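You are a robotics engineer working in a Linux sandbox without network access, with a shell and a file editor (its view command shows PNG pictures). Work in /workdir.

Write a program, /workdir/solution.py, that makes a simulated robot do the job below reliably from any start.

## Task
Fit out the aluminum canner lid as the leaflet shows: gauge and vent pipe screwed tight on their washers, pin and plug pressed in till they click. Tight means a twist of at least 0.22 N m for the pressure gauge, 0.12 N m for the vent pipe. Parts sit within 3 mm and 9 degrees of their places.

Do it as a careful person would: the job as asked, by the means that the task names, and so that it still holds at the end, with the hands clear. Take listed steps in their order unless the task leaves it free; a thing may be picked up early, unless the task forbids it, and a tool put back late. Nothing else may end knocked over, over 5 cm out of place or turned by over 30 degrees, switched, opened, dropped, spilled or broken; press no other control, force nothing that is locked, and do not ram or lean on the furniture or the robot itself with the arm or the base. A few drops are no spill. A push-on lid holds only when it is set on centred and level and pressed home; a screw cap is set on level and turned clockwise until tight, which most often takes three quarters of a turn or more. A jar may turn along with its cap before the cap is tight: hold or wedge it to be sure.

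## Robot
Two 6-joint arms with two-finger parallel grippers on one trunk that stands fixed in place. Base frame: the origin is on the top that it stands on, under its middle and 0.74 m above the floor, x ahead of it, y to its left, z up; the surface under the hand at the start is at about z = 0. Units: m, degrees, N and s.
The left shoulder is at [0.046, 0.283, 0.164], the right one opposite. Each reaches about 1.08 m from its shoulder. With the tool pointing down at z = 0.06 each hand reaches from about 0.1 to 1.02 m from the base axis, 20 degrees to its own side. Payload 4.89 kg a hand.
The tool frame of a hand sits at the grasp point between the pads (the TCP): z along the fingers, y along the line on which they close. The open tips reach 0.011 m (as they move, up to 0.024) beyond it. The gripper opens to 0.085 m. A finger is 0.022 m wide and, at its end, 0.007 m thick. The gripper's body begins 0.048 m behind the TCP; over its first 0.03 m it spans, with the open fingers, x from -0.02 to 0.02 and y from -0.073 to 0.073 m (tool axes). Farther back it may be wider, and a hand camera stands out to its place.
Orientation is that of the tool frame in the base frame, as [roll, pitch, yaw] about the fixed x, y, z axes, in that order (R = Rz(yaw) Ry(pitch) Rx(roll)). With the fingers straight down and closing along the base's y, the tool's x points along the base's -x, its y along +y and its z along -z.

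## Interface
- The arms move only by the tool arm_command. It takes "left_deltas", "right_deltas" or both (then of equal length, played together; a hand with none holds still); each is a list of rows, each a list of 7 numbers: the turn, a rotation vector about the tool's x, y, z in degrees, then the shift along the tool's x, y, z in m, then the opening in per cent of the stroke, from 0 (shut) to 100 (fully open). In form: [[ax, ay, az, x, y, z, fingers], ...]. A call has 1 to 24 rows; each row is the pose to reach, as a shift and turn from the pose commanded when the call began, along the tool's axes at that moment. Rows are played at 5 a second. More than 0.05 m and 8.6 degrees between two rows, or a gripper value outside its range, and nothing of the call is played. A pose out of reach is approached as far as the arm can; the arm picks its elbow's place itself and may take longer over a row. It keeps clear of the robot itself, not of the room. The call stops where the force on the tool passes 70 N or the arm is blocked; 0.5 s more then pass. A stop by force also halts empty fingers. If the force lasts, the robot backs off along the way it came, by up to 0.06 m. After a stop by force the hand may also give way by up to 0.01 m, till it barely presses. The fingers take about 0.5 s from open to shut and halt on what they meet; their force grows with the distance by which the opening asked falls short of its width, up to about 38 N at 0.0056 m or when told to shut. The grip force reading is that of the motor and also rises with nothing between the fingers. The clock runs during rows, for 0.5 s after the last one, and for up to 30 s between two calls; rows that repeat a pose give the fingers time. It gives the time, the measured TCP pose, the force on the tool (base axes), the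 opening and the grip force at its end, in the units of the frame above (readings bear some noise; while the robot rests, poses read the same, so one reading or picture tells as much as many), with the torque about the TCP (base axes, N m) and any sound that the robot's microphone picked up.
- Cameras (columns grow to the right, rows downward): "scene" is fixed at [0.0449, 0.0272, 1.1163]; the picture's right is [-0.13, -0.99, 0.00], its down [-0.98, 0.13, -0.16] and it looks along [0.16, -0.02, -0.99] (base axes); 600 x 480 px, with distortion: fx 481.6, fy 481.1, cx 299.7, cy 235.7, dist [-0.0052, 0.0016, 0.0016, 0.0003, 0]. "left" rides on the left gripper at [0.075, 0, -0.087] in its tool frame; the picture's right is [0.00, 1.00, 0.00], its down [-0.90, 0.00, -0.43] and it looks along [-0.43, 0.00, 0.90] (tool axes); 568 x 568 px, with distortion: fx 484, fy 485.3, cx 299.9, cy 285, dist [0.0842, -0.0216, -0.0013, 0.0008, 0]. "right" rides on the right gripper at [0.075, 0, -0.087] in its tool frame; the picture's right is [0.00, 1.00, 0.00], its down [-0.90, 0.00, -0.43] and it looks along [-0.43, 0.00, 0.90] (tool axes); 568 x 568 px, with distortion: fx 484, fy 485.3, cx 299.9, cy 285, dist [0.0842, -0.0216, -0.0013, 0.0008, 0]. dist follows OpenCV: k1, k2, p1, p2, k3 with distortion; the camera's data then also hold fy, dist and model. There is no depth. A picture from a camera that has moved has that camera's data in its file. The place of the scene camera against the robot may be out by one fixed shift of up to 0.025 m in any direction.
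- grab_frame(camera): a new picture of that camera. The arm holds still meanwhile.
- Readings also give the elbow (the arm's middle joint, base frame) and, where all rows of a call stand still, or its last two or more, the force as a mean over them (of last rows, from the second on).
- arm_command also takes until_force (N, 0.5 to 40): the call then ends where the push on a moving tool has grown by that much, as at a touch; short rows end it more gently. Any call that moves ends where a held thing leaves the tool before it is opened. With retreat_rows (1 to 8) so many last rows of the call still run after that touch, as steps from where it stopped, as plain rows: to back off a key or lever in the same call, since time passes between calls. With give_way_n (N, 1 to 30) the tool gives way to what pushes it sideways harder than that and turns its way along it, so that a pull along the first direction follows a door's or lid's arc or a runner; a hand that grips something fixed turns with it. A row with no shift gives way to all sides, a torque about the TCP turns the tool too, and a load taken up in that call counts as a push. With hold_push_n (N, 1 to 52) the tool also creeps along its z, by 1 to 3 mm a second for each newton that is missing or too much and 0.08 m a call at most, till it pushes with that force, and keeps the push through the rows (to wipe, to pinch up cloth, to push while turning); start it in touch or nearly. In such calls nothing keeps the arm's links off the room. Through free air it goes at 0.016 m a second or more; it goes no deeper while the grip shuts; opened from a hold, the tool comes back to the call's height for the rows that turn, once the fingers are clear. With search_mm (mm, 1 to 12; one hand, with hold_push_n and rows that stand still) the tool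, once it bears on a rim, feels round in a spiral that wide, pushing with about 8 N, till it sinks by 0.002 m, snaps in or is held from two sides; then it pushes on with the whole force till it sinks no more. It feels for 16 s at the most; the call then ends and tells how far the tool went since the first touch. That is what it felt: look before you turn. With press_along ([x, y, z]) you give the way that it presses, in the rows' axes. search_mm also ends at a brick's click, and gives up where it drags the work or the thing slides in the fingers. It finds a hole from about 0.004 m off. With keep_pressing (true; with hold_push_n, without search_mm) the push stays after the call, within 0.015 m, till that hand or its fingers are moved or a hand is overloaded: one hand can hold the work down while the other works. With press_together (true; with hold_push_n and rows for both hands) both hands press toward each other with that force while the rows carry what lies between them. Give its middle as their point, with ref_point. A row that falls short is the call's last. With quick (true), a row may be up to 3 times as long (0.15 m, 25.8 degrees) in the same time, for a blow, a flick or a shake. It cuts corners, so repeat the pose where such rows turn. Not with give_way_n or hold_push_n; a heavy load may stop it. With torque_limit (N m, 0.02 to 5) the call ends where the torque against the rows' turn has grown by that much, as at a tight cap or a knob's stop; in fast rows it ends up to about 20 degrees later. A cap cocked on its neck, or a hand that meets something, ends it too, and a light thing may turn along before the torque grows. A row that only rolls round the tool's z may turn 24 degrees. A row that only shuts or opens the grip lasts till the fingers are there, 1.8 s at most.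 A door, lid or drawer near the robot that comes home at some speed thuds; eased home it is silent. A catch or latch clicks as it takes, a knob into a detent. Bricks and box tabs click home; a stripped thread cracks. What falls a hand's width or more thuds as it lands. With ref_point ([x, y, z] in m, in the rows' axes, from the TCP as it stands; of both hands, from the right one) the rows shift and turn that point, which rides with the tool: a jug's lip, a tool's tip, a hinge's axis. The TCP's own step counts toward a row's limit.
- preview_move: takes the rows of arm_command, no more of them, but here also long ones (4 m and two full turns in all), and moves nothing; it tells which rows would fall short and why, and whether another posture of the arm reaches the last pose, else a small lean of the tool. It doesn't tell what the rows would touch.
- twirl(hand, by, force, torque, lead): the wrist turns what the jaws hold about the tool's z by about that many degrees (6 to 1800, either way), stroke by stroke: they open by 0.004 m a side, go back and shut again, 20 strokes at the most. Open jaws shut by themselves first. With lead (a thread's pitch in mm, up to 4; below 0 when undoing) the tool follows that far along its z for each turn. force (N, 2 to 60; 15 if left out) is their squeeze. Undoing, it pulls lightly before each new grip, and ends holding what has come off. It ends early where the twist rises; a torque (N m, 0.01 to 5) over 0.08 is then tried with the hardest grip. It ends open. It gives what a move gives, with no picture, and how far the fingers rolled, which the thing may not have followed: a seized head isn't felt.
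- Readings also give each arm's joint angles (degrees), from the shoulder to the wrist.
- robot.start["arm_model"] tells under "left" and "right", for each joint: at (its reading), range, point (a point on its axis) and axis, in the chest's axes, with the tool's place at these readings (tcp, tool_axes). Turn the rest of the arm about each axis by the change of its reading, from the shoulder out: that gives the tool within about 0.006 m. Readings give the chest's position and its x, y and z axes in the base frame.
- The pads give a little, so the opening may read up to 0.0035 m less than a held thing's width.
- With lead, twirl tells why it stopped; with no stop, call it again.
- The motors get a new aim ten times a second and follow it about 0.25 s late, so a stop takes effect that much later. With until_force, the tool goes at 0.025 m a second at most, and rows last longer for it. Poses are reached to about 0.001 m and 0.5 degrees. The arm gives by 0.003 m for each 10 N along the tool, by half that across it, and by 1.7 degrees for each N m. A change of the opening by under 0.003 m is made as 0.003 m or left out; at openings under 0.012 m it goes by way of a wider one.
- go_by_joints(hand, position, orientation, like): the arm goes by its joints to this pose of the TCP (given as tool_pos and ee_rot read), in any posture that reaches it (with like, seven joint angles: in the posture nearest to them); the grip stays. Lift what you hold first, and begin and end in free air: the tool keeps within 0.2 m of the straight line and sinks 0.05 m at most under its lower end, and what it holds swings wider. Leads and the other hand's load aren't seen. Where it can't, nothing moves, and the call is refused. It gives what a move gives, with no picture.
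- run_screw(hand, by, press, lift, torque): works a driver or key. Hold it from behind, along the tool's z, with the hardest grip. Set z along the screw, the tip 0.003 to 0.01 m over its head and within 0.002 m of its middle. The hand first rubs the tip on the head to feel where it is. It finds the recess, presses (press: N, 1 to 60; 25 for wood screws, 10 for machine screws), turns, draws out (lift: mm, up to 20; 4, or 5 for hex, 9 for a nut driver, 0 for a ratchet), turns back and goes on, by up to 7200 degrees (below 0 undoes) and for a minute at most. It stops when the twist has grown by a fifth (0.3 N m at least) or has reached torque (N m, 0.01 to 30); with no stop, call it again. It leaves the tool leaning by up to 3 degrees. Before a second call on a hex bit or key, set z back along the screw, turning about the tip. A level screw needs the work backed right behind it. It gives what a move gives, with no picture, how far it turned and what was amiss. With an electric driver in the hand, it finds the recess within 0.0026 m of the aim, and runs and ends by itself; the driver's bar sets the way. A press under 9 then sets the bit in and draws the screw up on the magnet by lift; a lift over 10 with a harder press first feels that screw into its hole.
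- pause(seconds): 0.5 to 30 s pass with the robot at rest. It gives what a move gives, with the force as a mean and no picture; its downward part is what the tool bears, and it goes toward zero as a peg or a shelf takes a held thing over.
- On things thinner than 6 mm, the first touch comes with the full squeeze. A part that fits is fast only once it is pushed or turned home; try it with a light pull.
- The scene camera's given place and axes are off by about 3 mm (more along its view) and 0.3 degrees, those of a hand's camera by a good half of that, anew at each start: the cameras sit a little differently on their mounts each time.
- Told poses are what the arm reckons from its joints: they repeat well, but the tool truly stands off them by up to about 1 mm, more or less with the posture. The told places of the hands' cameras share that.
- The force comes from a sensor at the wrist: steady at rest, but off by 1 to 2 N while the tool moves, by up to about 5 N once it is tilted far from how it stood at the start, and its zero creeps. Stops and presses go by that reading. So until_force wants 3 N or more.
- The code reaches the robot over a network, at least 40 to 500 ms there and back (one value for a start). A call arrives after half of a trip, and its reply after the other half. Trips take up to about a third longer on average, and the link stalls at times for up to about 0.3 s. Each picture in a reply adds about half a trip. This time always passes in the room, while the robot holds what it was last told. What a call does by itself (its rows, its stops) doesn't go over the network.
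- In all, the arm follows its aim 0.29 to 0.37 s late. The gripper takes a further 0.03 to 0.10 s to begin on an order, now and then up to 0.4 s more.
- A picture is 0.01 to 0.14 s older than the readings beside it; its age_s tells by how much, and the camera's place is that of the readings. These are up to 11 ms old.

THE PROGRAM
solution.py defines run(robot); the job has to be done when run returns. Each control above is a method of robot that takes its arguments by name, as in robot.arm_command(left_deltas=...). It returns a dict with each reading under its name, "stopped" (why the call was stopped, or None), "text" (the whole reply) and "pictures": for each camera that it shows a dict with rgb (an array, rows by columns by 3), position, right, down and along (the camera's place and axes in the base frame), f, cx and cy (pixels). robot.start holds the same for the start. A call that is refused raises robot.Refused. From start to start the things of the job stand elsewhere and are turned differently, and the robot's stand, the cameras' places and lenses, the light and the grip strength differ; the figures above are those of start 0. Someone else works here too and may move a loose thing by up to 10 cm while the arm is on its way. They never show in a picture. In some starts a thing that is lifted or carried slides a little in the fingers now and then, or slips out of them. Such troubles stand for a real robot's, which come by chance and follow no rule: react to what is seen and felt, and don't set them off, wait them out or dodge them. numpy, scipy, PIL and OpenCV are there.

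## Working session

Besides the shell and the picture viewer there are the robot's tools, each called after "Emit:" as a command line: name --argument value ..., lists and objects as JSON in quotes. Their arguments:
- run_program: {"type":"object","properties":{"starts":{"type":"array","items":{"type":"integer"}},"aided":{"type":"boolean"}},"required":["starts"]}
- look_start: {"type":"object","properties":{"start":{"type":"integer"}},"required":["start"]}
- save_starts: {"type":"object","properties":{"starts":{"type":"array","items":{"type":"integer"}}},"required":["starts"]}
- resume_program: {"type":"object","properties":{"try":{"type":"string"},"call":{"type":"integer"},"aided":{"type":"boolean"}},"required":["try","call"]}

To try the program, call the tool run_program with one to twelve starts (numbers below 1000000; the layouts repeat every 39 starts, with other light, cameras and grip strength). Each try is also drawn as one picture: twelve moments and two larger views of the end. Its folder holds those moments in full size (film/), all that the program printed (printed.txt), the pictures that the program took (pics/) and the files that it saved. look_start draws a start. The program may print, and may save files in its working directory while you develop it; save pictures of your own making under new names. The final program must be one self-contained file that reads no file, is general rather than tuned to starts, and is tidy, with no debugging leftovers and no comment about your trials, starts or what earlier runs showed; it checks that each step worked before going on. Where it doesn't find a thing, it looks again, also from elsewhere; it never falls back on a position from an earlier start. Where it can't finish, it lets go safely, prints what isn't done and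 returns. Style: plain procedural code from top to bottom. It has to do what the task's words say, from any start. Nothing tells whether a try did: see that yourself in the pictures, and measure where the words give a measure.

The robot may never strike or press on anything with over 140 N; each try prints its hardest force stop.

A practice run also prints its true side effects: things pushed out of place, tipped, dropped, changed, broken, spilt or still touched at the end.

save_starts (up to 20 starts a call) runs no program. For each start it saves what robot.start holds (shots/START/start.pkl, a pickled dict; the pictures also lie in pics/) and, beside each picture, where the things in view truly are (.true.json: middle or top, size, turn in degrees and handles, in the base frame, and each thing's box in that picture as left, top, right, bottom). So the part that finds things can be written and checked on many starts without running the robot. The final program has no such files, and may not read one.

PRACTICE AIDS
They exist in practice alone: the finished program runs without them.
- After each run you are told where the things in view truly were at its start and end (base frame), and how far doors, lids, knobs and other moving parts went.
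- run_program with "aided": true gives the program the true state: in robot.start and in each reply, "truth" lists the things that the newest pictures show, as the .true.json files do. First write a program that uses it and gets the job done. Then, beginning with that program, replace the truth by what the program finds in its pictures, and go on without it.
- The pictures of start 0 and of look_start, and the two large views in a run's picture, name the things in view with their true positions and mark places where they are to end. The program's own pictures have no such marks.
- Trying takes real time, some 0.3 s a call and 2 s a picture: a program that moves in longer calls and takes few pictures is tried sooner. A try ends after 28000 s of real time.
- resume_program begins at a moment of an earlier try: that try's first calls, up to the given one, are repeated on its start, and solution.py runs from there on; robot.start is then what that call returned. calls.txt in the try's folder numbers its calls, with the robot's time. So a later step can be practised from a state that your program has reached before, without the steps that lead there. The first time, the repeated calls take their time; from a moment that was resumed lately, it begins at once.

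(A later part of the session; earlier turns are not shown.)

```bash
cd /workdir; ls; wc -l src/*.py; ls runs | tail -20
```

```text
chk.py
crop.py
data.py
db.pkl
db.py
dcases.pkl
devkit.py
e1.py
e2.py
e3.py
e4.py
e4b.py
e5.py
e6.py
ed.py
gcases.pkl
icases.pkl
last.sh
lg.py
lib0.py
logs.py
mini.py
mk.sh
mock.py
mont.py
off.py
old
pe.py
pic.py
pics
postures.pkl
runs
sec.sh
shots
solution.py
src
st1.py
st2.py
st3.py
start0
stops.py
sum.sh
t1.py
t10.py
t11.py
t12.py
t13.py
t14.py
t15.py
t2.py
t20.py
t21.py
t22.py
t23.py
t24.py
t25.py
t26.py
t27.py
t28.py
t29.py
t3.py
t30.py
t31.py
t32.py
t33.py
t34.py
t35.py
t36.py
t37.py
t38.py
t39.py
t4.py
t40.py
t41.py
t42.py
t5.py
t6.py
t7.py
t8.py
t9.py
tab.py
tab.txt
v
x0.py
x1.py
x2.py
x3.py
   72 src/a_head.py
   65 src/b_kin.py
  103 src/c_clear.py
  174 src/d_move.py
   61 src/e_see.py
   88 src/f_lid.py
  243 src/g_fit.py
  182 src/h_world.py
  214 src/i_look.py
  188 src/j_hands.py
  239 src/k_take.py
  183 src/l_seat.py
   88 src/m_run.py
 1900 total
034_start21
034_start22
034_start24
034_start25
034_start26
034_start27
034_start28
034_start4
035_start13
035_start16
035_start19
035_start2
035_start22
035_start23
035_start24
035_start29
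035_start30
035_start4
035_start5
035_start9
```

```bash
cd /workdir; cat src/a_head.py src/h_world.py src/i_look.py
```

```text
"""Fits out the canner lid in the leaflet's order: plug and pin, washers, vent pipe, gauge, regulator, rings.

Lengths are in metres and angles in degrees. A pose is a pair of a position and a rotation matrix.
"""
import copy
import functools
import itertools

import cv2
import numpy as np
from scipy.optimize import differential_evolution, least_squares, minimize
from scipy.spatial.transform import Rotation

MM = 0.001
HANDS = ("left", "right")
UP = np.array([0.0, 0.0, 1.0])
cell = {}


# ---------------------------------------------------------------- geometry

def turn(axis, angle):
    """The rotation by an angle about the axis 'x', 'y' or 'z'."""
    return Rotation.from_euler(axis, angle, degrees=True).as_matrix()


def tool_axes(yaw, lean=0.0):
    """Fingers down, the hand camera facing the heading yaw; a positive lean tips the fingers that way."""
    return turn("z", yaw) @ turn("y", 180 - lean)


def heading(vector):
    return float(np.degrees(np.arctan2(vector[1], vector[0])))


def direction(yaw):
    return np.array([np.cos(np.radians(yaw)), np.sin(np.radians(yaw)), 0.0])


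def wrap(angle, period=360.0):
    return (angle + period / 2) % period - period / 2


def angle_between(a, b):
    return float(np.degrees(np.arccos(np.clip(a @ b / norm(a) / norm(b), -1, 1))))


def swing_between(a, b):
    """The angle by which two poses are turned against each other."""
    return float(np.degrees(Rotation.from_matrix(a[1].T @ b[1]).magnitude()))


def norm(vector):
    return float(np.linalg.norm(vector))


def compose(outer, inner):
    return outer[0] + outer[1] @ inner[0], outer[1] @ inner[1]


def invert(pose):
    return -pose[1].T @ pose[0], pose[1].T


def shifted(pose, shift):
    return pose[0] + shift, pose[1]


def place(pose, points):
    """Points given in a pose's own axes, in the outer frame."""
    return np.asarray(points) @ pose[1].T + pose[0]



# ---------------------------------------------------------------- what stands where

LID_TOP, LID_RADIUS, BLOCK_TOP = 0.030, 0.135, 0.018
PARTS = ("plug", "pin", "blue washer", "red washer", "vent", "gauge", "regulator", "ring 1", "ring 2")
LIKELY, SURE = 0.5, {"vent": 0.55, "regulator": 0.55}
# The material that gives a thing away, and the size in mm of the patch that it makes.
TELLTALES = {"pin": ("gold", 14), "plug": ("black", 20), "vent": ("gold", 16), "gauge": ("steel", 42), "ring": ("steel", 36),
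             "regulator": ("black", 16), "red washer": ("red", 24), "blue washer": ("blue", 20), "block": ("wood", 80)}


def kind_of(name):
    return name.rstrip(" 12")


def middle(name, pose=None):
    return place(pose or cell["things"][name], middle_of(kind_of(name)))


def solids_of(kind, pose):
    """Boxes and cylinders that fill a thing."""
    solids = []
    for material, points, normals in SHAPES[kind]:
        size, centre = np.ptp(points, axis=0), (points.min(axis=0) + points.max(axis=0)) / 2
        if normals is None:
            solids.append(box(compose(pose, (centre, np.eye(3))), *size))
        elif abs(size[0] - size[1]) > MM:
            solids.append(cylinder(compose(pose, (centre, turn("x", 90))), size[0] / 2, size[1]))
        elif material != "gap":
            solids.append(cylinder(compose(pose, (centre, np.eye(3))), size[0] / 2, size[2]))
    return solids


def lid_solids():
    """The lid's body, its handles and the rims round the washers' recesses."""
    if cell["lid"] is None:
        return []
    pose = shifted(cell["lid"], LID_TOP / 2 * UP)
    rims = [cylinder((place(cell["lid"], np.array(LID_HOLES[hole][:3]) * MM), np.eye(3)), radius, 0.005)
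            for hole, radius in (("gauge", 0.017), ("vent", 0.014))]
    return [cylinder(pose, LID_RADIUS, LID_TOP), box(pose, 0.336, 0.08, LID_TOP), *rims]


def leaflet_solids():
    """The leaflet with some room round it, least at its foot; till it has been seen, the whole back of the table."""
    if "leaflet" not in cell["things"]:
        return [box((np.array([0.7, 0, 0.135]), np.eye(3)), 0.36, 0.9, 0.27)]
    sheet = compose(cell["things"]["leaflet"], SHEET)
    return [box(compose(sheet, (np.array([0, 0, -0.044]), np.eye(3))), 0.345, 0.44, 0.1),
            box(compose(sheet, (np.array([0.03, 0, -0.04]), np.eye(3))), 0.285, 0.46, 0.11)]


def wall_solids():
    """The wall, which may begin right behind the leaflet, and bounds to both sides, where others work."""
    back = max(0.7, cell["things"]["leaflet"][0][0] + 0.1) if "leaflet" in cell["things"] else 0.7
    return [box((np.array(centre), np.eye(3)), 2, 2, 2) for centre in ([back + 1, 0, 0], [0, 2.12, 0], [0, -2.12, 0])]


def known_solids(without=()):
    """Everything on and round the table, but for what a hand holds."""
    solids = lid_solids() + leaflet_solids() + wall_solids()
    for name, pose in cell["things"].items():
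        if name not in (*without, cell["held"], "leaflet"):
            solids += solids_of(kind_of(name), pose)
    return solids


def load_balls(hand):
    """Balls that fill what a hand holds, in the tool's axes."""
    if cell["held"] is None or cell["holder"] != hand:
        return None
    balls = []
    for (centre, axes), (radius, half) in solids_of(kind_of(cell["held"]), cell["in hand"]):
        size = min(radius, half)
        steps = np.linspace(-1, 1, 5)[:, None] * (half - size) * axes[:, 2]
        rim = [axes @ direction(angle) * (radius - size) for angle in range(0, 360, 45)]
        balls += [np.r_[centre + step, size] for step in (steps if half > radius else rim)]
    return np.array(balls)


def clutter_height():
    return 0.085 if "leaflet" not in cell["things"] else max([0.05] + [
        place(pose, points_of(kind_of(name)))[:, 2].max() for name, pose in cell["things"].items()
        if name in PARTS and name not in cell["fitted"] and name != cell["held"]])


def support(point):
    """The spot under a point on which a thing would rest: on the lid, a block, a bar or the table."""
    carriers = lid_solids()[:1] + [solids_of(kind_of(name), pose)[0] for name, pose in cell["things"].items()
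                                   if kind_of(name) in ("block", "bar")]
    tops = [centre[2] + half[-1] for (centre, axes), half in carriers
            if distance_to(((centre, axes), half), np.r_[point[:2], centre[2]]) < 0]
    return np.r_[point[:2], round(max(tops, default=0.0), 4)]


def robot_solids():
    """The trunk and the feet of both arms."""
    feet = [cylinder((cell["base"][hand] * [1, 1, 0.7], np.eye(3)), 0.072, 0.23) for hand in HANDS]
    return trunk_solids() + feet


def in_line_of_sight(eye, points, solids):
    """For rows of points, whether no solid lies between them and the eye."""
    rays = eye + np.linspace(0, 1, 40)[:, None, None] * (np.atleast_2d(points) - eye)
    return np.all([distance_to(solid, rays).min(axis=0) > 0.004 for solid in solids], axis=0)


def screens():
    return robot_solids() + (leaflet_solids() if "leaflet" in cell["things"] else [])


def shown_in(view, points):
    """For rows of points, whether the view has them in plain sight."""
    pixels = project(view, np.atleast_2d(points))
    columns, rows = np.clip(pixels, 0, np.array(view["rgb"].shape[1::-1]) - 1).astype(int).T
    return (hidden_in(view)[rows, columns] == 0) & in_line_of_sight(camera_of(view)[0], points, screens())


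def steel_cue(point):
    """On the lid and right beside it, steel is told by its edges, not by its colour."""
    return "edges" if any(distance_to(solid, point * [1, 1, 0]) < 0.015 for solid in lid_solids()[:2]) else "colour"


def blobs(view, material, size, centre, half):
    """Points near centre round which a view shows a patch of a material, about this size."""
    pitch = size / 10
    values = overhead(view, colour_maps(view)[material], centre, half + size, pitch)
    contrast = cv2.GaussianBlur(values, (0, 0), 4) - cv2.GaussianBlur(values, (0, 0), 10)
    rows, columns = np.nonzero((contrast > 0.3) & (contrast == cv2.dilate(contrast, np.ones((25, 25)))))
    order = np.argsort(-contrast[rows, columns])
    points = centre + (np.stack([columns, rows, 0 * rows], axis=1)[order] - [len(values) // 2] * np.array([1, 1, 0])) * pitch
    return points[shown_in(view, points)][:8] if len(points) else []


def leads(view, kind, centre, half):
    """Points at which a view may show a thing. On the lid a gauge gives itself away by its brass, and a ring not at all."""
    material, size = TELLTALES[kind]
    points = list(blobs(view, material, size * MM, centre, half))
    if material == "steel":
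        points = [point for point in points if support(point)[2] < LID_TOP]
    if kind == "gauge":
        points += list(blobs(view, "gold", 20 * MM, centre, half))
    if kind == "ring":
        grid = cell["lid"][0] + [(x, y, LID_TOP) for x, y in itertools.product((-0.09, -0.03, 0.03, 0.09), repeat=2)]
        points += list(grid[shown_in(view, grid) & (np.abs(grid - centre).max(axis=1) < half)])
    return points


def sightings(views, kind, centre=np.array([0.35, 0, 0]), half=0.72):
    """Likeness and pose wherever the views show something like a thing of this kind, the likeliest first."""
    rough, reach = [], 0.06 if kind == "ring" else 0.012 + 0.6 * span_of(kind)
    for view in views:
        for point in leads(view, kind, np.r_[centre[:2], 0.02], half):
            spot, steel = support(point) * [1, 1, kind != "block"], steel_cue(point)
            if "washer" in kind and spot[2] == BLOCK_TOP and "bar 1" not in cell["things"]:
                spot[2] += 0.008
            if spot[2] > 0 or distance_to(lid_solids()[1], point) > 0:
                rough += [(*entry, view, steel) for entry in scan(view, kind, spot, 0.035 if spot[2] == LID_TOP else reach, steel)]
    found = []
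    for score, pose, view, steel in sorted(rough, key=lambda entry: -entry[0]):
        if score > 0.25 and len(found) < 10 and sum(norm(middle(kind, pose) - middle(kind, other)) < 0.025 for _, other in found) < 2:
            found.append(refine([view], kind, pose, level_motions(kind, pose), steel=steel, fineness=35))
    return sorted(found, key=lambda entry: -entry[0])


def see_seated(views, kind, pose):
    """The likeness and pose of a part that sits on the lid near a pose."""
    return refine(views, "seated " + kind, pose, np.eye(6)[:2], steel=None)


def see_leaflet(views):
    """The likeness and pose of the leaflet, from the three views that show most of it. It stands clear of the lid."""
    rough = [entry for view in views for y in (-0.25, 0, 0.25) for entry in scan(view, "leaflet", np.array([0.6, y, 0]), 0.14)]
    fits, span = [], span_of("leaflet")
    for _, pose in sorted(rough, key=lambda entry: -entry[0])[:8]:
        scores = [likeness([window(view, "leaflet", middle("leaflet", pose), 2 * span, span / 40)], "leaflet", pose) for view in views]
        score, pose = refine([views[i] for i in np.argsort(scores)[-3:]], "leaflet", pose, level_motions("leaflet", pose), fineness=40)
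        foot = place(compose(pose, SHEET), np.linspace([-0.164, -0.2, 0], [-0.164, 0.2, 0], 9))
        if all(distance_to(solid, foot).min() > 0 for solid in lid_solids()[:1]):
            fits.append((score, pose))
    return max(fits, key=lambda entry: entry[0], default=(0, None))


# ---------------------------------------------------------------- looking round

# Survey views for the left hand (mirrored for the right one): the point looked at, heading and lean.
SURVEYS = ([((0.47, 0.40), 0, -10), ((0.45, 0.02), 0, -10), ((0.17, 0.14), -90, -15), ((0.12, -0.28), -90, 10)],
           [((0.36, 0.52), 60, -15), ((0.62, 0.30), -40, 0), ((0.30, -0.12), -60, -25), ((0.03, -0.2), -120, 10),
            ((0.22, -0.48), -90, 25)])


def viewing_pose(point, distance, yaw, lean):
    """The tool pose that has a point in the middle of the hand camera's picture."""
    axes = tool_axes(yaw, lean)
    return point - axes @ (CAMERA_PLACE + distance * CAMERA_AXES[:, 2]), axes


def survey_views(plan):
    views = []
    for hand in sorted(HANDS, key=lambda hand: np.abs(joints_of(hand) - PARKED).max() < 5):
        cell["opening"][hand] = STROKE
        for (x, y), yaw, lean in plan:
            side = mirror(hand)[1]
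            try:
                travel(hand, viewing_pose(np.array([x, y * side, 0]), 0.46, yaw * side, lean))
                views.append(snap(hand))
            except Setback as trouble:
                print("Skipped a view:", trouble)
    return views


def look_at(point, earlier=(), distance=0.2, hands=HANDS, without=(), along=None):
    """A close view of a point, from well aside of the earlier ones, or as nearly along a level line as may be."""
    poses = [viewing_pose(point, distance, yaw, lean) for lean in (0, -12, 12, -25, 25, 38) for yaw in range(0, 360, 15)]
    eyes = np.array([place(pose, CAMERA_PLACE) for pose in poses])
    solids, best = known_solids(), (np.inf, None, None)
    costs = np.array([angle_between(pose[1][:, 2], -UP) / 25 for pose in poses])
    blinds = known_solids(without) + robot_solids()
    costs += [4 * (not in_line_of_sight(eye, point + 0.1 * (eye - point), blinds)[0]) for eye in eyes]
    for view in earlier:
        costs += [max(0, 46 - angle_between(eye - point, camera_of(view)[0] - point)) / 8 for eye in eyes]
    if along is not None:
        costs += 8 * np.maximum(0.6 - np.abs((eyes - point) @ along) / distance, 0)
    for hand in hands:
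        joints = inverse(hand, *map(np.array, zip(*poses)))
        free = clearance(hand, joints, STROKE, solids, load_balls(hand)) > 0.008
        total = np.where(free, costs + np.abs(joints - joints_of(hand)).max(axis=1) / 150, np.inf)
        best = min(best, (total.min(), hand, poses[total.argmin()]), key=lambda entry: entry[0])
    if best[1] is None:
        raise Setback("there is no way to look there")
    if load_balls(best[1]) is None:
        cell["opening"][best[1]] = STROKE
    travel(best[1], best[2])
    return snap(best[1])


def set_lid(pose):
    """Notes where the lid is, and with it the parts on it."""
    cell["lid"] = pose
    for name, seat in cell["fitted"].items():
        cell["things"][name] = compose(pose, seat)


def taken(kind, pose, name):
    """Whether a sighting is of something else that is known."""
    point = middle(kind, pose)
    for other in set(cell["things"]) & set(PARTS) - {name, cell["held"]}:
        known = kind_of(other), cell["things"][other]
        if norm((middle(other) - point)[:2]) < 0.016 or any(distance_to(solid, point) < 0.003 for solid in solids_of(*known)):
            return True
        for mine, theirs in itertools.product(SHAPES[kind], SHAPES[known[0]]):
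            apart = place(pose, mine[1].mean(axis=0)) - place(known[1], theirs[1].mean(axis=0))
            if mine[0] == theirs[0] and norm(apart[:2]) < 0.013:
                return True
    return False


def note_parts(views, names, **where):
    """Gives each of these parts the likeliest sighting that no other thing accounts for, or else the place that it had."""
    found = [(score - 0.15 * (steel_cue(pose[0]) == "edges"), kind, pose) for kind in sorted({kind_of(name) for name in names})
             for score, pose in sightings(views, kind, **where)]
    before = {name: cell["things"].pop(name) for name in names if name in cell["things"]}
    for score, kind, pose in sorted(found, key=lambda entry: -entry[0]):
        wanted = [name for name in names if kind_of(name) == kind and name not in cell["things"]]
        doubted = any(other == kind and norm(point - middle(kind, pose)) < 0.02 for other, point in cell["false"])
        if wanted and score > 0.45 and not doubted and not taken(kind, pose, wanted[0]):
            cell["things"][wanted[0]] = pose
    for name, pose in before.items():
        if name not in cell["things"] and not taken(kind_of(name), pose, name):
            cell["things"][name] = pose


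def note_furniture(views):
    """Finds the lid and the leaflet."""
    lids = [see_lid(view, np.array([0.35, 0]), 0.33) for view in views]
    pose, marks = max(lids, key=lambda entry: len(entry[1]), default=(None, {}))
    if pose:
        set_lid(pose)
    score, pose = see_leaflet(views)
    if score > 0.3:
        cell["things"]["leaflet"] = pose


def note_blocks(views):
    """Finds the blocks and the holes in them, as points on each block with their diameters."""
    found = []
    for score, pose in sightings(views, "block"):
        if score > 0.45 and all(norm(pose[0] - other[0]) > 0.055 for other in found):
            found.append(pose)
    for name in [name for name in cell["things"] if kind_of(name) in ("block", "bar")]:
        del cell["things"][name]
    cell["holes"] = []
    for name, pose in zip(("block 1", "block 2"), found):
        cell["things"][name] = pose
        spots = [(place(invert(pose), point), size) for view in views if shown_in(view, pose[0] + BLOCK_TOP * UP)[0]
                 for point, size in dark_spots(view, pose[0] + BLOCK_TOP * UP, 0.1) if size > 0.008]
        spots = [(point, size) for point, size in spots if abs(point[0]) < 0.075 and abs(point[1]) < 0.02]
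        while spots:
            same = [spot for spot in spots if norm(spot[0] - spots[0][0]) < 0.008]
            spots = [spot for spot in spots if norm(spot[0] - same[0][0]) >= 0.008]
            cell["holes"].append((name, np.mean([spot[0] for spot in same], axis=0), np.median([spot[1] for spot in same])))


def note_bars():
    """A washer that lies above a block has a bar under it, across the block."""
    for number, washer in (("1", "blue washer"), ("2", "red washer")):
        pose = cell["things"].get(washer)
        for name, block in list(cell["things"].items()):
            if pose and kind_of(name) == "block" and washer not in cell["fitted"]:
                along, across, _ = place(invert(block), pose[0])
                if abs(along) < 0.085 and abs(across) < 0.03:
                    cell["things"]["bar " + number] = place(block, [along, 0, BLOCK_TOP]), block[1]


def take_stock(views):
    """Finds everything that is not yet on the lid."""
    note_blocks(views)
    note_parts(views, [name for name in PARTS if name not in cell["fitted"]])
    note_bars()


def look_round(thorough=False):
    views = survey_views(SURVEYS[0] + SURVEYS[1] * thorough)
    note_furniture(views)
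    take_stock(views)


def face_forward(pose):
    """The standing gauge's pose, turned so that its printed face looks along its -y."""
    centre = place(pose, DIAL_CENTRE)
    view = look_at(centre, without=["gauge"], along=pose[1][:, 1])
    side = np.sign((camera_of(view)[0] - centre) @ pose[1][:, 1])
    x, z = np.meshgrid(*[np.arange(-20, 20, 0.4)] * 2)
    pixels = project(view, place(pose, np.stack([x, 0 * x + 11.5 * side, z + 43], axis=2) * MM))
    grey = cv2.remap(view["rgb"].mean(axis=2), pixels.astype(np.float32), None, cv2.INTER_LINEAR)
    strokes = grey < 0.8 * cv2.morphologyEx(cv2.GaussianBlur(grey, (0, 0), 0.7), cv2.MORPH_CLOSE, disc(9))
    printed = strokes[np.hypot(x, z) < 19].mean() > 0.04
    print('  face',side,round(strokes[np.hypot(x, z) < 19].mean(),3),round((camera_of(view)[0] - centre) @ pose[1][:, 1]/0.2,2)); cv2.imwrite(f"face{cell['robot'].n}.png",np.uint8(np.hstack([grey,strokes*255]))[::-1]) #D
    return pose if printed == (side < 0) else (pose[0], pose[1] @ turn("z", 180))


def tipping_motions(kind, pose):
    """Shifts along all three axes, and the turns that change a thing's looks."""
    axes = pose[1].T if kind == "gauge" else np.array([np.cross(UP, pose[1][:, 2]), UP])
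    axes = np.eye(3)[:2] if norm(axes[0]) < 0.1 else axes
    return np.vstack([np.eye(6)[:3], np.c_[0 * axes, axes * 0.1 / span_of(kind)]])


def measure(views, kind, point):
    """The likeness and pose of a thing near a point: at rest on what is under it, or else leaning on something."""
    steel = steel_cue(point)
    rough = [pose for view in views for _, pose in scan(view, kind, support(point), 0.025, steel)]
    fits = sorted((refine(views, kind, pose, level_motions(kind, pose), steel=steel) for pose in rough), key=lambda entry: -entry[0])
    score, pose = fits[0]
    leaning = [refine(views, kind, pose, tipping_motions(kind, pose), 2e-4, steel)]
    if leaning[0][0] < 0.7 and "washer" not in kind:
        for _, start in fits[:2]:
            _, start = refine(views, kind, start, tipping_motions(kind, start), 2e-5, steel, 30, widely=True)
            leaning.append(refine(views, kind, start, tipping_motions(kind, start), 2e-4, steel))
    best = max(leaning, key=lambda entry: entry[0])
    print('  inspect', kind, round(score,2), round(best[0],2), middle(kind,pose)*1e3, (middle(kind,best[1])-middle(kind,pose))*1e3, round(angle_between(pose[1][:,2],UP)), round(angle_between(pose[1][:,2],best[1][1][:,2]),1), steel) #D
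    return best if best[0] > score + 0.05 and "washer" not in kind else (score, pose)


def inspect(name, point):
    """Looks at a point from two sides; the likeness and pose of the part there."""
    kind, views = kind_of(name), [look_at(point, without=[name])]
    if max([score for score, _ in scan(views[0], kind, support(point), 0.025, steel_cue(point))], default=0) < 0.3:
        return 0.0, None
    views.append(look_at(point, views, without=[name]))
    missing = [other for other in PARTS if other not in cell["things"]]
    if missing:
        note_parts(views, missing, centre=point, half=0.1)
    score, pose = measure(views, kind, point)
    terr(name,pose) #D
    bars = [bar for other, bar in cell["things"].items() if kind_of(other) == "bar" and norm(bar[0] - pose[0]) < 0.025]
    return score, (pose[0], bars[0][1]) if bars and "washer" in kind else pose


def locate(name):
    """Finds a loose part exactly: where it was last seen, or else after looking all round again."""
    for attempt in range(5):
        if name in cell["things"]:
            point = middle(name)
            score, pose = inspect(name, point)
            if score > max(LIKELY, SURE.get(kind_of(name), 0.68) - 0.05 * attempt) and not taken(kind_of(name), pose, name):
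                cell["things"][name] = pose
                return
            del cell["things"][name]
            if attempt and score < LIKELY:
                cell["false"].append((kind_of(name), point))
        print('  survey for',name) #D
        look_round(thorough=attempt > 0)
    cell["false"] = []
    raise Setback(f"the {name} is not to be found")
```

```bash
cd /workdir; cat src/j_hands.py src/k_take.py
```

```text
# ---------------------------------------------------------------- planning grasps

# Where the pads meet a part: the ends of that line and the width there in mm, and the turns about its axis that will do.
ANY_SPIN, ALONG_BAR = range(0, 360, 15), (70, 90, 110, 250, 270, 290)
GRIPS = {"pin": ((0, 0, 0), (0, 0, 11), 17, ANY_SPIN), "plug": ((0, 0, 0), (0, 0, 8), 22, ANY_SPIN),
         "vent": ((0, 0, 18), (0, 0, 35), 6.5, ANY_SPIN), "gauge": ((0, -10, 43), (0, 10, 43), 54, (0, 180)),
         "regulator": ((0, 0, 10), (0, 0, 27), 19.5, ANY_SPIN), "ring": ((0, 0, 1), (0, 0, 9), 40, ANY_SPIN),
         "red washer": ((0, 0, 0), (0, 0, 3), 26, ANY_SPIN), "blue washer": ((0, 0, 0), (0, 0, 3), 20, ANY_SPIN)}
SCREWING_GRIPS = {"vent": ((0, 0, 0), (0, 0, 11), 17.3, range(30, 360, 60)), "gauge": ((0, 0, 46), (0, 0, 66), 23, (90, 270))}
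HEXAGON = (0, 0, 0), (0, 0, 11), 19, ANY_SPIN
# The lowest level on a part, in mm, that the fingers may come to, since it is wider below.
LOWEST = {"vent": 13, "regulator": 6}
PAD_HALF_WIDTH = 0.011
HOVER = 0.06
YAWS = range(0, 360, 15)


def backed(pose, distance):
    """A tool pose drawn back along the fingers."""
    return shifted(pose, -distance * pose[1][:, 2])


def rolled(pose, angle):
    """A tool pose turned about the fingers, clockwise as seen from behind."""
    return pose[0], pose[1] @ turn("z", angle)


def floor_under(pose, height):
    """A level in the base frame, as an upward direction and a height in a part's own axes."""
    return pose[1][2], height - pose[0][2]


def walls_beside(name, pose, room):
    """The sides of what stands close to a part, with some room before them, in the same form as floors."""
    point, walls = middle(name, pose), []
    for solid in known_solids([name]):
        gap, *probes = distance_to(solid, point + np.vstack([np.zeros(3), MM * np.eye(3)]))
        away = (np.array(probes) - gap) / MM
        if 0 < gap < 0.02 and away[2] < 0.9:
            walls.append((away @ pose[1], away @ (point - pose[0]) - gap + room))
    return walls


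def hold_on(grip_line, axes, floors):
    """How good the best grip with these tool axes is, and its tool pose on the part; the tips stay above the floors."""
    first, last, width = (np.array(value) * MM for value in grip_line[:3])
    line = (np.linspace(first, last, 7) - (first + last) / 2) @ axes
    across, depth = (grid.ravel() for grid in np.meshgrid(np.arange(-10, 10.1, 0.5) * MM, np.arange(-4, 16, 0.25) * MM))
    cover = np.minimum(PAD_HALF_WIDTH - np.abs(line[:, :1] - across), depth - line[:, 2:])
    worth = np.clip(cover / (0.1 * width + 0.002) + 0.3, 0, 1.3).mean(axis=0) - np.abs(across) - 0.5 * depth
    tips = (first + last) / 2 + np.outer(across, axes[:, 0]) + np.outer(depth, axes[:, 2])
    for up, lowest in floors:
        worth[tips @ up - PAD_HALF_WIDTH * abs(axes[:, 0] @ up) - (width / 2 + 0.007) * abs(axes[:, 1] @ up) < lowest] = -1
    best = worth.argmax()
    return worth[best], (tips[best] - tip_reach(width) * axes[:, 2], axes)


def ease_of(hand, tools, opening, spot, without=()):
    """For tool poses over a spot: how freely the hand gets there and away, or -inf where it does not."""
    solids = [(shifted(pose, -0.006 * UP), half) if distance_to((pose, half), spot - MM * UP) < 0 else (pose, half)
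              for pose, half in known_solids(without)]
    positions, axes = map(np.array, zip(*tools))
    joints = inverse(hand, positions, axes)
    gaps = clearance(hand, joints, opening, solids)
    for back, up in ((0.012, 0), (0.03, 0), (HOVER, 0), (0, 0.02), (0, HOVER)):
        free = gaps > MM
        if free.any():
            way = inverse(hand, positions[free] - back * axes[free, :, 2] + up * UP, axes[free])
            gaps[free] = np.minimum(gaps[free], clearance(hand, way, opening, solids))
    strain = np.sum(((joints[:, [2, 4, 5]] - [100, 90, 0]) / [110, 120, 400]) ** 2, axis=1)
    return np.where(gaps > MM, 150 * np.minimum(gaps, 0.008) - strain, -np.inf)


def grip_styles(kind, goal):
    """Grip lines, each with the tool's axes on the part, the floors for the finger tips and a handicap.

    Without a goal, it is the grip for screwing. A part that is only laid elsewhere may also be taken end to end.
    """
    if not goal:
        return [(SCREWING_GRIPS[kind], tool_axes(90), [(UP, 1.5 * MM)], 0)]
    floors = [(UP, LOWEST[kind] * MM)] if kind in LOWEST else []
    styles = [(GRIPS[kind], turn("y", skew) @ tool_axes(90, pitch), floors, abs(skew) / 40)
              for pitch in range(-170, 181, 10) for skew in (range(-60, 61, 15) if kind == "gauge" else [0])]
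    if kind in ("pin", "plug", "vent") and abs(goal[1][2, 2]) < 0.1:
        ends = middle_of(kind) / MM, middle_of(kind) / MM, np.ptp(points_of(kind)[:, 2]) / MM, ANY_SPIN
        styles += [(ends, turn("z", spin) @ turn("x", 90), [], 1) for spin in ANY_SPIN]
        styles += [(HEXAGON, tool_axes(90, pitch), [], 0.5) for pitch in range(-170, 181, 10) if kind == "vent"]
    return [style for style in styles if (goal[1] @ style[1])[2, 2] < -0.15]


def missed_before(tool, opening):
    """Whether fingers that stood much like this have failed to get hold."""
    return any(norm(tool[0] - other[0]) < 0.008 and abs(opening - width) < MM and np.abs(np.sum(tool[1] * other[1], axis=0)).min() > 0.93
               for other, width in cell["missed"])


def grasps(name, pose, goal, walls=()):
    """The ways to take a part so that it can be set down like the goal pose, the best first."""
    kind, spot, holds = kind_of(name), support(middle(name, pose)), []
    gap = -0.01 * MM if "washer" in kind else 1.5 * MM
    ground = support(middle(name, goal))[2] if goal else None
    # On the table a part is let go a little early, so there the tips may reach farther down it.
    ground = [floor_under(goal, ground + gap if ground else -MM)] if goal else []
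    for grip_line, canonical, floors, handicap in grip_styles(kind, goal):
        for spin in ALONG_BAR if "washer" in kind and BLOCK_TOP < spot[2] < LID_TOP else grip_line[3]:
            about = np.zeros(3), turn("z", spin)
            turned = compose(pose, about)
            axes = turned[1] @ canonical
            if abs(axes[2, 1]) < (0.2 if kind == "gauge" else 0.135) and axes[2, 2] < -0.15:
                bounds = [floor_under(turned, spot[2] + gap)] + [(away @ about[1], level) for away, level in walls]
                worth, hold = hold_on(grip_line, canonical, floors + ground + bounds)
                if worth > 0.3:
                    leans = np.array([angle_between(axes[:, 2], -UP), angle_between((goal or pose)[1] @ canonical[:, 2], -UP)])
                    holds.append({"worth": 1.5 * worth - np.sum(leans / 50 + (leans / 150) ** 2) - handicap, "width": grip_line[2] * MM,
                                  "hold": compose(about, hold), "later": hold if goal else compose(about, hold)})
    found = []
    cell["things"][name], known = pose, cell["things"].get(name)
    for hand, room, width in itertools.product(HANDS, (0.006, 0.003), {hold["width"] for hold in holds}):
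        opening, alike = max(width + 2 * room, 0.013), [hold for hold in holds if hold["width"] == width]
        ease = ease_of(hand, [compose(pose, hold["hold"]) for hold in alike], opening, spot)
        found += [{**hold, "worth": hold["worth"] + free + 20 * room, "hand": hand, "opening": opening}
                  for hold, free in zip(alike, ease) if free > -np.inf and not missed_before(compose(pose, hold["hold"]), opening)]
    cell["things"][name] = known
    return sorted(found, key=lambda grasp: -grasp["worth"])


def best_setting(name, hand, hold, width, goals):
    """Of the goal poses for a part, the one that a hand with this hold reaches most freely, and how freely."""
    tools = [shifted(compose(goal, hold), 0.004 * UP) for goal in goals]
    ease = ease_of(hand, tools, width + 0.01, support(goals[0][0]), [name])
    return ease.max(), goals[ease.argmax()]


def plan_transfer(name, pose, goals, screwing=False):
    """A grasp and a goal that go together, or None."""
    best, settings, like = (-np.inf, None), {}, None if screwing else goals[0]
    for grasp in grasps(name, pose, like) or [grasp for room in (0.002, 0.006) if walls_beside(name, pose, room)
                                              for grasp in grasps(name, pose, like, walls_beside(name, pose, room))]:
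        key = grasp["hand"], grasp["later"][1].tobytes()
        if key not in settings and (len(settings) < 12 or best[1] is None and len(settings) < 40):
            settings[key] = best_setting(name, grasp["hand"], grasp["later"], grasp["width"], goals)
            worth, goal = grasp["worth"] + settings[key][0], settings[key][1]
            best = max(best, (worth, ({**grasp, "worth": worth}, goal)), key=lambda entry: entry[0])
    return best[1]


def free_spots(name, count=3):
    """Open places on the table, well within reach."""
    grid = np.array([(x, y, 0.0) for x in np.arange(0.25, 0.62, 0.025) for y in np.arange(-0.5, 0.51, 0.025)])
    solids = known_solids([name]) + robot_solids()
    room = np.min([distance_to(solid, grid + 0.012 * UP) for solid in solids], axis=0)
    aside = np.linalg.norm(grid - middle(name), axis=1)
    worth, spots = np.minimum(room, 0.11) - 0.04 * aside - 0.15 * np.abs(grid[:, 0] - 0.42), []
    for _ in range(count):
        spots.append(grid[worth.argmax()])
        worth[np.linalg.norm(grid - spots[-1], axis=1) < 0.12] = -1
    return spots


def socket_goals(name):
    """Poses in which a threaded part stands in a free hole of a block; the gauge keeps out of the shoulders' sweep."""
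    holes = [place(cell["things"][block], point) for block, point, size in cell["holes"] if 0.0104 < size < 0.0125]
    others = [solid for other in PARTS if other != name and other in cell["things"]
              for solid in solids_of(kind_of(other), cell["things"][other])]
    holes = [hole for hole in holes if all(distance_to(solid, hole + 0.005 * UP) > 0.015 for solid in others)]
    holes = [hole for hole in holes if name != "gauge" or all(norm((hole - base)[:2]) > 0.225 for base in cell["base"].values())]
    if not holes:
        raise Setback(f"there is no hole to stand the {name} in")
    return [(hole, turn("z", yaw)) for hole in holes for yaw in YAWS]


def plan_staging(name, goals):
    """A grasp and a pose on the open table from which, if may be, the part can be brought to one of the goals."""
    kind, pose, best = kind_of(name), cell["things"][name], (-np.inf, None)
    tilts = [sign * tilt for tilt in RESTS[kind] for sign in (1, -1) if 45 < tilt < 135 or sign > 0 and kind not in SCREWING_GRIPS]
    for spot, tilt, yaw in itertools.product(free_spots(name), tilts, range(0, 360, 45)):
        staged = resting(kind, spot, yaw, tilt)
        plan = plan_transfer(name, pose, [staged])
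        if plan:
            sequel = plan_transfer(name, staged, goals)
            best = max(best, (sequel[0]["worth"] if sequel else plan[0]["worth"] - 20, plan), key=lambda entry: entry[0])
        if best[0] > 0.4:
            break
    if best[1] is None:
        raise Setback(f"the {name} cannot be reached")
    return best[1]


# ---------------------------------------------------------------- taking and putting down

SQUEEZE = 0.009


def still_held():
    return cell["held"] is not None and abs(width_of(cell["holder"]) - cell["grip width"]) < 0.003


def check_grip():
    if cell["held"] and not still_held():
        raise Setback(f"the {cell['held']} has slipped out of the fingers")


def approach(hand, goal, step=0.002):
    """Moves toward a tool pose till the tool bears on something; how far it then is from that pose.

    A touch that is felt in motion counts only if a small further push meets resistance, too.
    """
    free, way = force_on(hand), goal[0] - cell["aim"][hand][0]
    way = way / norm(way)
    for _ in range(8):
        if not glide(hand, goal, step, until_force=3.5)["stopped"]:
            break
        touch = pose_of(hand)[0], goal[1]
        play(hand, [shifted(touch, 1.5 * MM * way)] * 2)
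        push = force_on(hand) - free
        print('     touch',round((goal[0]-touch[0])@way*1e3,1),'push',push,'moved',round((pose_of(hand)[0]-touch[0])@way*1e3,1)) #D
        if push @ way < -2 and (pose_of(hand)[0] - touch[0]) @ way < 1.2 * MM:
            play(hand, [touch] * 2)
            return float((goal[0] - touch[0]) @ way)
    return float((goal[0] - pose_of(hand)[0]) @ way)


def pick(name, grasp):
    """Takes a part, after a last look at it from just above."""
    hand, hold, width = grasp["hand"], grasp["hold"], grasp["width"]
    kind, pose = kind_of(name), cell["things"][name]
    tool, cell["opening"][hand] = compose(pose, hold), grasp["opening"]
    travel(hand, backed(tool, HOVER))
    score, seen = refine([snap(hand)], kind, pose, level_motions(kind, pose), steel=steel_cue(middle(name)))
    print('  pick', name, hand, round(score,2), (middle(name, seen) - middle(name))*1e3, 'lean', round(angle_between(compose(pose, hold)[1][:,2],-UP)), 'open', round(grasp['opening'],3), 'worth', round(grasp['worth'],2)); terr(name,seen) #D
    if score < 0.25 or norm(middle(name, seen) - middle(name)) > 0.005:
        raise Setback(f"the {name} is no longer where it was")
    settle(hand, backed(tool, 0.03))
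    if "washer" in kind:
        glide(hand, backed(tool, 0.004))
        there = approach(hand, backed(tool, -0.004), 0.001) < 0.007
    else:
        there = approach(hand, tool, 0.005) < 0.002
    rep(hand,f'  at {(pose_of(hand)[0]-tool[0])*1e3}') #D
    if "out of reach" in cell["now"]["text"]:
        cell["blocked"][hand].append(joints_of(hand))
    reached = grip(hand, width - SQUEEZE) if there else 0
    for _ in range(3 if kind == "vent" and width > 0.01 else 0):
        if reached > width + 0.6 * MM:
            grip(hand, grasp["opening"])
            tool = rolled(tool, 20)
            glide(hand, tool)
            reached = grip(hand, width - SQUEEZE)
    rep(hand, '  gripped') #D
    if not width - 0.004 < reached < width + 0.003:
        cell["missed"].append((compose(pose, hold), grasp["opening"]))
        grip(hand, grasp["opening"])
        settle(hand, backed(tool, HOVER), 0.01)
        raise Setback(f"the fingers missed the {name}")
    cell.update({"held": name, "holder": hand, "in hand": invert(grasp["later"]), "grip width": reached})
    cell["taken as"] = compose(tool, cell["in hand"])[1]
    trh('gripped') #D
    for _ in range(3):
        if not glide(hand, shifted(tool, HOVER * UP), 0.01)["stopped"]:
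            break
    trh('lifted') #D
    check_grip()


def let_go(hand):
    """Opens the fingers and draws the hand back."""
    if cell["held"]:
        cell["things"][cell["held"]] = compose(pose_of(hand), cell["in hand"])
    grip(hand, max(width_of(hand), cell["grip width"] + 0.011))
    cell["held"] = None
    learn_aim(hand)
    settle(hand, backed(cell["aim"][hand], HOVER), 0.01)


def push_down(hand, free, most):
    """Pushes straight down, harder with each step, till a click is heard or the push has grown to most."""
    for _ in range(25):
        if cell["clicked"] or force_on(hand)[2] - free > most:
            break
        play(hand, [shifted(cell["aim"][hand], -1.5 * MM * UP)] * 2)
        rep(hand,'    press') #D


def level_axes(tool):
    """Two level directions: in the plane of a tool's pads, and across it."""
    yaw = heading(tool[1][:, 1])
    return direction(yaw - 90), direction(yaw)


def insert(tool, depth, slack, push=0):
    """Lowers the held part into or over what takes it, till it is within slack of a tool pose that lies this deep.

    Where it lands on the rim, it is tried a little aside, mostly in the plane of the pads, where it may have slid.
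    Returns the upward force that the tool read in free air.
    """
    hand, (along, across) = cell["holder"], level_axes(tool)
    travel(hand, shifted(tool, (depth + 0.02) * UP))
    for a, b in ((0, 0), (2, 0), (-2, 0), (0, 1.5), (0, -1.5), (4, 0), (-4, 0), (6, 0), (-6, 0)):
        trial = shifted(tool, (a * along + b * across) * MM)
        settle(hand, shifted(trial, (depth + 0.007) * UP))
        check_grip()
        free = force_on(hand)[2]
        if approach(hand, shifted(trial, -0.005 * UP)) < MM and cell["held"] in SCREWING_GRIPS:
            raise Setback(f"the {cell['held']} meets nothing where it should")
        if push:
            push_down(hand, free, push)
        rep(hand,f'  insert {a} {b} short {(pose_of(hand)[0][2] - tool[0][2])*1e3:.1f}'); trh() #D
        check_grip()
        if cell["clicked"] or pose_of(hand)[0][2] - tool[0][2] < slack:
            return free
        glide(hand, shifted(trial, (depth + 0.009) * UP))
    raise Setback(f"the {cell['held']} does not go in")


def peek(tool, target, earlier=()):
    """A steep view from near a tool pose, aside of earlier ones, that shows the target past the fingers and their load."""
    hand, load = cell["holder"], solids_of(kind_of(cell["held"]), cell["in hand"])
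    ring, (along, across) = target + 0.011 * np.array([direction(angle) for angle in range(0, 360, 60)]), level_axes(tool)
    shifts = [up * UP + a * along + b * across for up in (0.03, 0.05, 0.08, 0.11)
              for a in (0, -0.02, 0.02, -0.04, 0.04, -0.07, 0.07) for b in (0, -0.04, 0.04, -0.07, 0.07)]
    trials = []
    for shift, tip in itertools.product(shifts, (0, -20, 20, -40, 40)):
        trial = {**cell["last view"], "hand": hand, "tool": (tool[0] + shift, tool[1] @ turn("y", tip)), "width": width_of(hand)}
        eye = camera_of(trial)[0]
        repeats = sum(norm(eye - camera_of(view)[0]) < 0.04 for view in earlier)
        trials.append((norm(shift) + abs(tip) / 600 + max(angle_between(eye - target, UP) - 38, 0) / 120 + repeats, trial))
    for _, trial in sorted(trials, key=lambda entry: entry[0]):
        blinds = [(compose(trial["tool"], pose), half) for pose, half in load]
        blinds += solids_of("gauge", cell["things"]["gauge"]) if "gauge" in cell["fitted"] else []
        if (np.abs(project(trial, ring) - 284).max() < 250 and shown_in(trial, ring).all()
                and in_line_of_sight(camera_of(trial)[0], ring, blinds).all()
                and clearance(hand, inverse(hand, *trial["tool"]), width_of(hand), known_solids(), load_balls(hand))[0] > 0.008):
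            print('  peek', (trial['tool'][0]-tool[0])*1e3, round(swing_between(trial['tool'],tool)), 'steep', round(angle_between(camera_of(trial)[0]-target,UP))) #D
            travel(hand, trial["tool"])
            check_grip()
            view = snap(hand)
            trh('peek') #D
            return view
    raise Setback("there is no way to see where the part goes")


def hole_near(view, point, reach):
    """The middle of the hole that a view shows within reach of a point, or None."""
    spots = [spot for spot, size in dark_spots(view, point, reach + 0.017) if size > 0.007 and norm(spot - point) < reach]
    return spots[0] if spots else None


def note_roll(view):
    """Corrects the pose of a gauge that is held by its rim by how far it has rolled, which its brass stem shows."""
    facing = {**view, "tool": (np.zeros(3), tool_axes(0, 40))}
    pose = compose(facing["tool"], cell["in hand"])
    lever = np.radians(middle("gauge", pose) - place(pose, DIAL_CENTRE)) / MM
    motions = np.array([np.r_[np.cross(axis, lever), axis] for axis in (pose[1][:, 1], facing["tool"][1][:, 1])])
    score, seen = refine([facing], "gauge", pose, motions, 2e-4, None, 150)
    roll = turn("y", Rotation.from_matrix(pose[1].T @ seen[1]).as_rotvec(degrees=True)[1])
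    print('  roll',round(score,2),Rotation.from_matrix(pose[1].T @ seen[1]).as_rotvec(degrees=True)) #D
    if score > 0.6:
        cell["in hand"] = compose(cell["in hand"], (DIAL_CENTRE - roll @ DIAL_CENTRE, roll))


def stand_in_block(goal):
    """Stands the held part in a block's hole."""
    name, hand, hold = cell["held"], cell["holder"], invert(cell["in hand"])
    hole = hole_near(peek(compose(goal, hold), goal[0]), goal[0], 0.012)
    if hole is None:
        cell["holes"] = []
        raise Setback("the block's hole is not where it was")
    print('  hole',(hole-goal[0])*1e3) #D
    block = min((other for other, _, _ in cell["holes"]), key=lambda other: norm(middle(other) - hole))
    cell["things"][block] = shifted(cell["things"][block], hole - goal[0])
    if name == "gauge":
        travel(hand, compose((hole + 0.035 * UP, goal[1]), hold))
        note_roll(snap(hand))
    insert(compose((hole, goal[1]), invert(cell["in hand"])), 0.011, 0.0065)
    let_go(hand)
    cell["things"][name] = hole, goal[1]


def lay_down(goal):
    """Lets the held part go just above the table."""
    name, hand = cell["held"], cell["holder"]
    tool = compose(goal, invert(cell["in hand"]))
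    travel(hand, shifted(tool, 0.03 * UP))
    check_grip()
    glide(hand, shifted(tool, 0.015 * UP))
    approach(hand, shifted(tool, 0.003 * UP))
    let_go(hand)
    cell["things"][name] = goal


def put_aside():
    """Puts the held part on an open spot, the same way up as it was taken."""
    name, hand, hold = cell["held"], cell["holder"], invert(cell["in hand"])
    settings = []
    for spot in free_spots(name):
        position = spot - (points_of(kind_of(name)) @ cell["taken as"][2]).min() * UP
        goals = [(position, turn("z", yaw) @ cell["taken as"]) for yaw in YAWS]
        settings.append(best_setting(name, hand, hold, width_of(hand), goals))
    lay_down(max(settings, key=lambda entry: entry[0])[1])


def fetch(name):
    """Ends with a part held so that it can be seated; on the way it may be turned and put down again."""
    threaded = name in SCREWING_GRIPS
    for _ in range(5):
        if threaded and not cell["holes"]:
            look_round()
        locate(name)
        pose = cell["things"][name]
        if threaded and pose[1][2, 2] > 0.98:
            pose = cell["things"][name] = face_forward(pose) if name == "gauge" else pose
            plan = plan_transfer(name, pose, seat_goals(name), screwing=True)
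            if plan:
                return pick(name, plan[0])
        goals = socket_goals(name) if threaded else seat_goals(name)
        direct = plan_transfer(name, pose, goals)
        grasp, goal = direct or plan_staging(name, goals)
        pick(name, grasp)
        if not direct:
            lay_down(goal)
        elif threaded:
            stand_in_block(goal)
        else:
            return
    raise Setback(f"the {name} will not stand upright")
```

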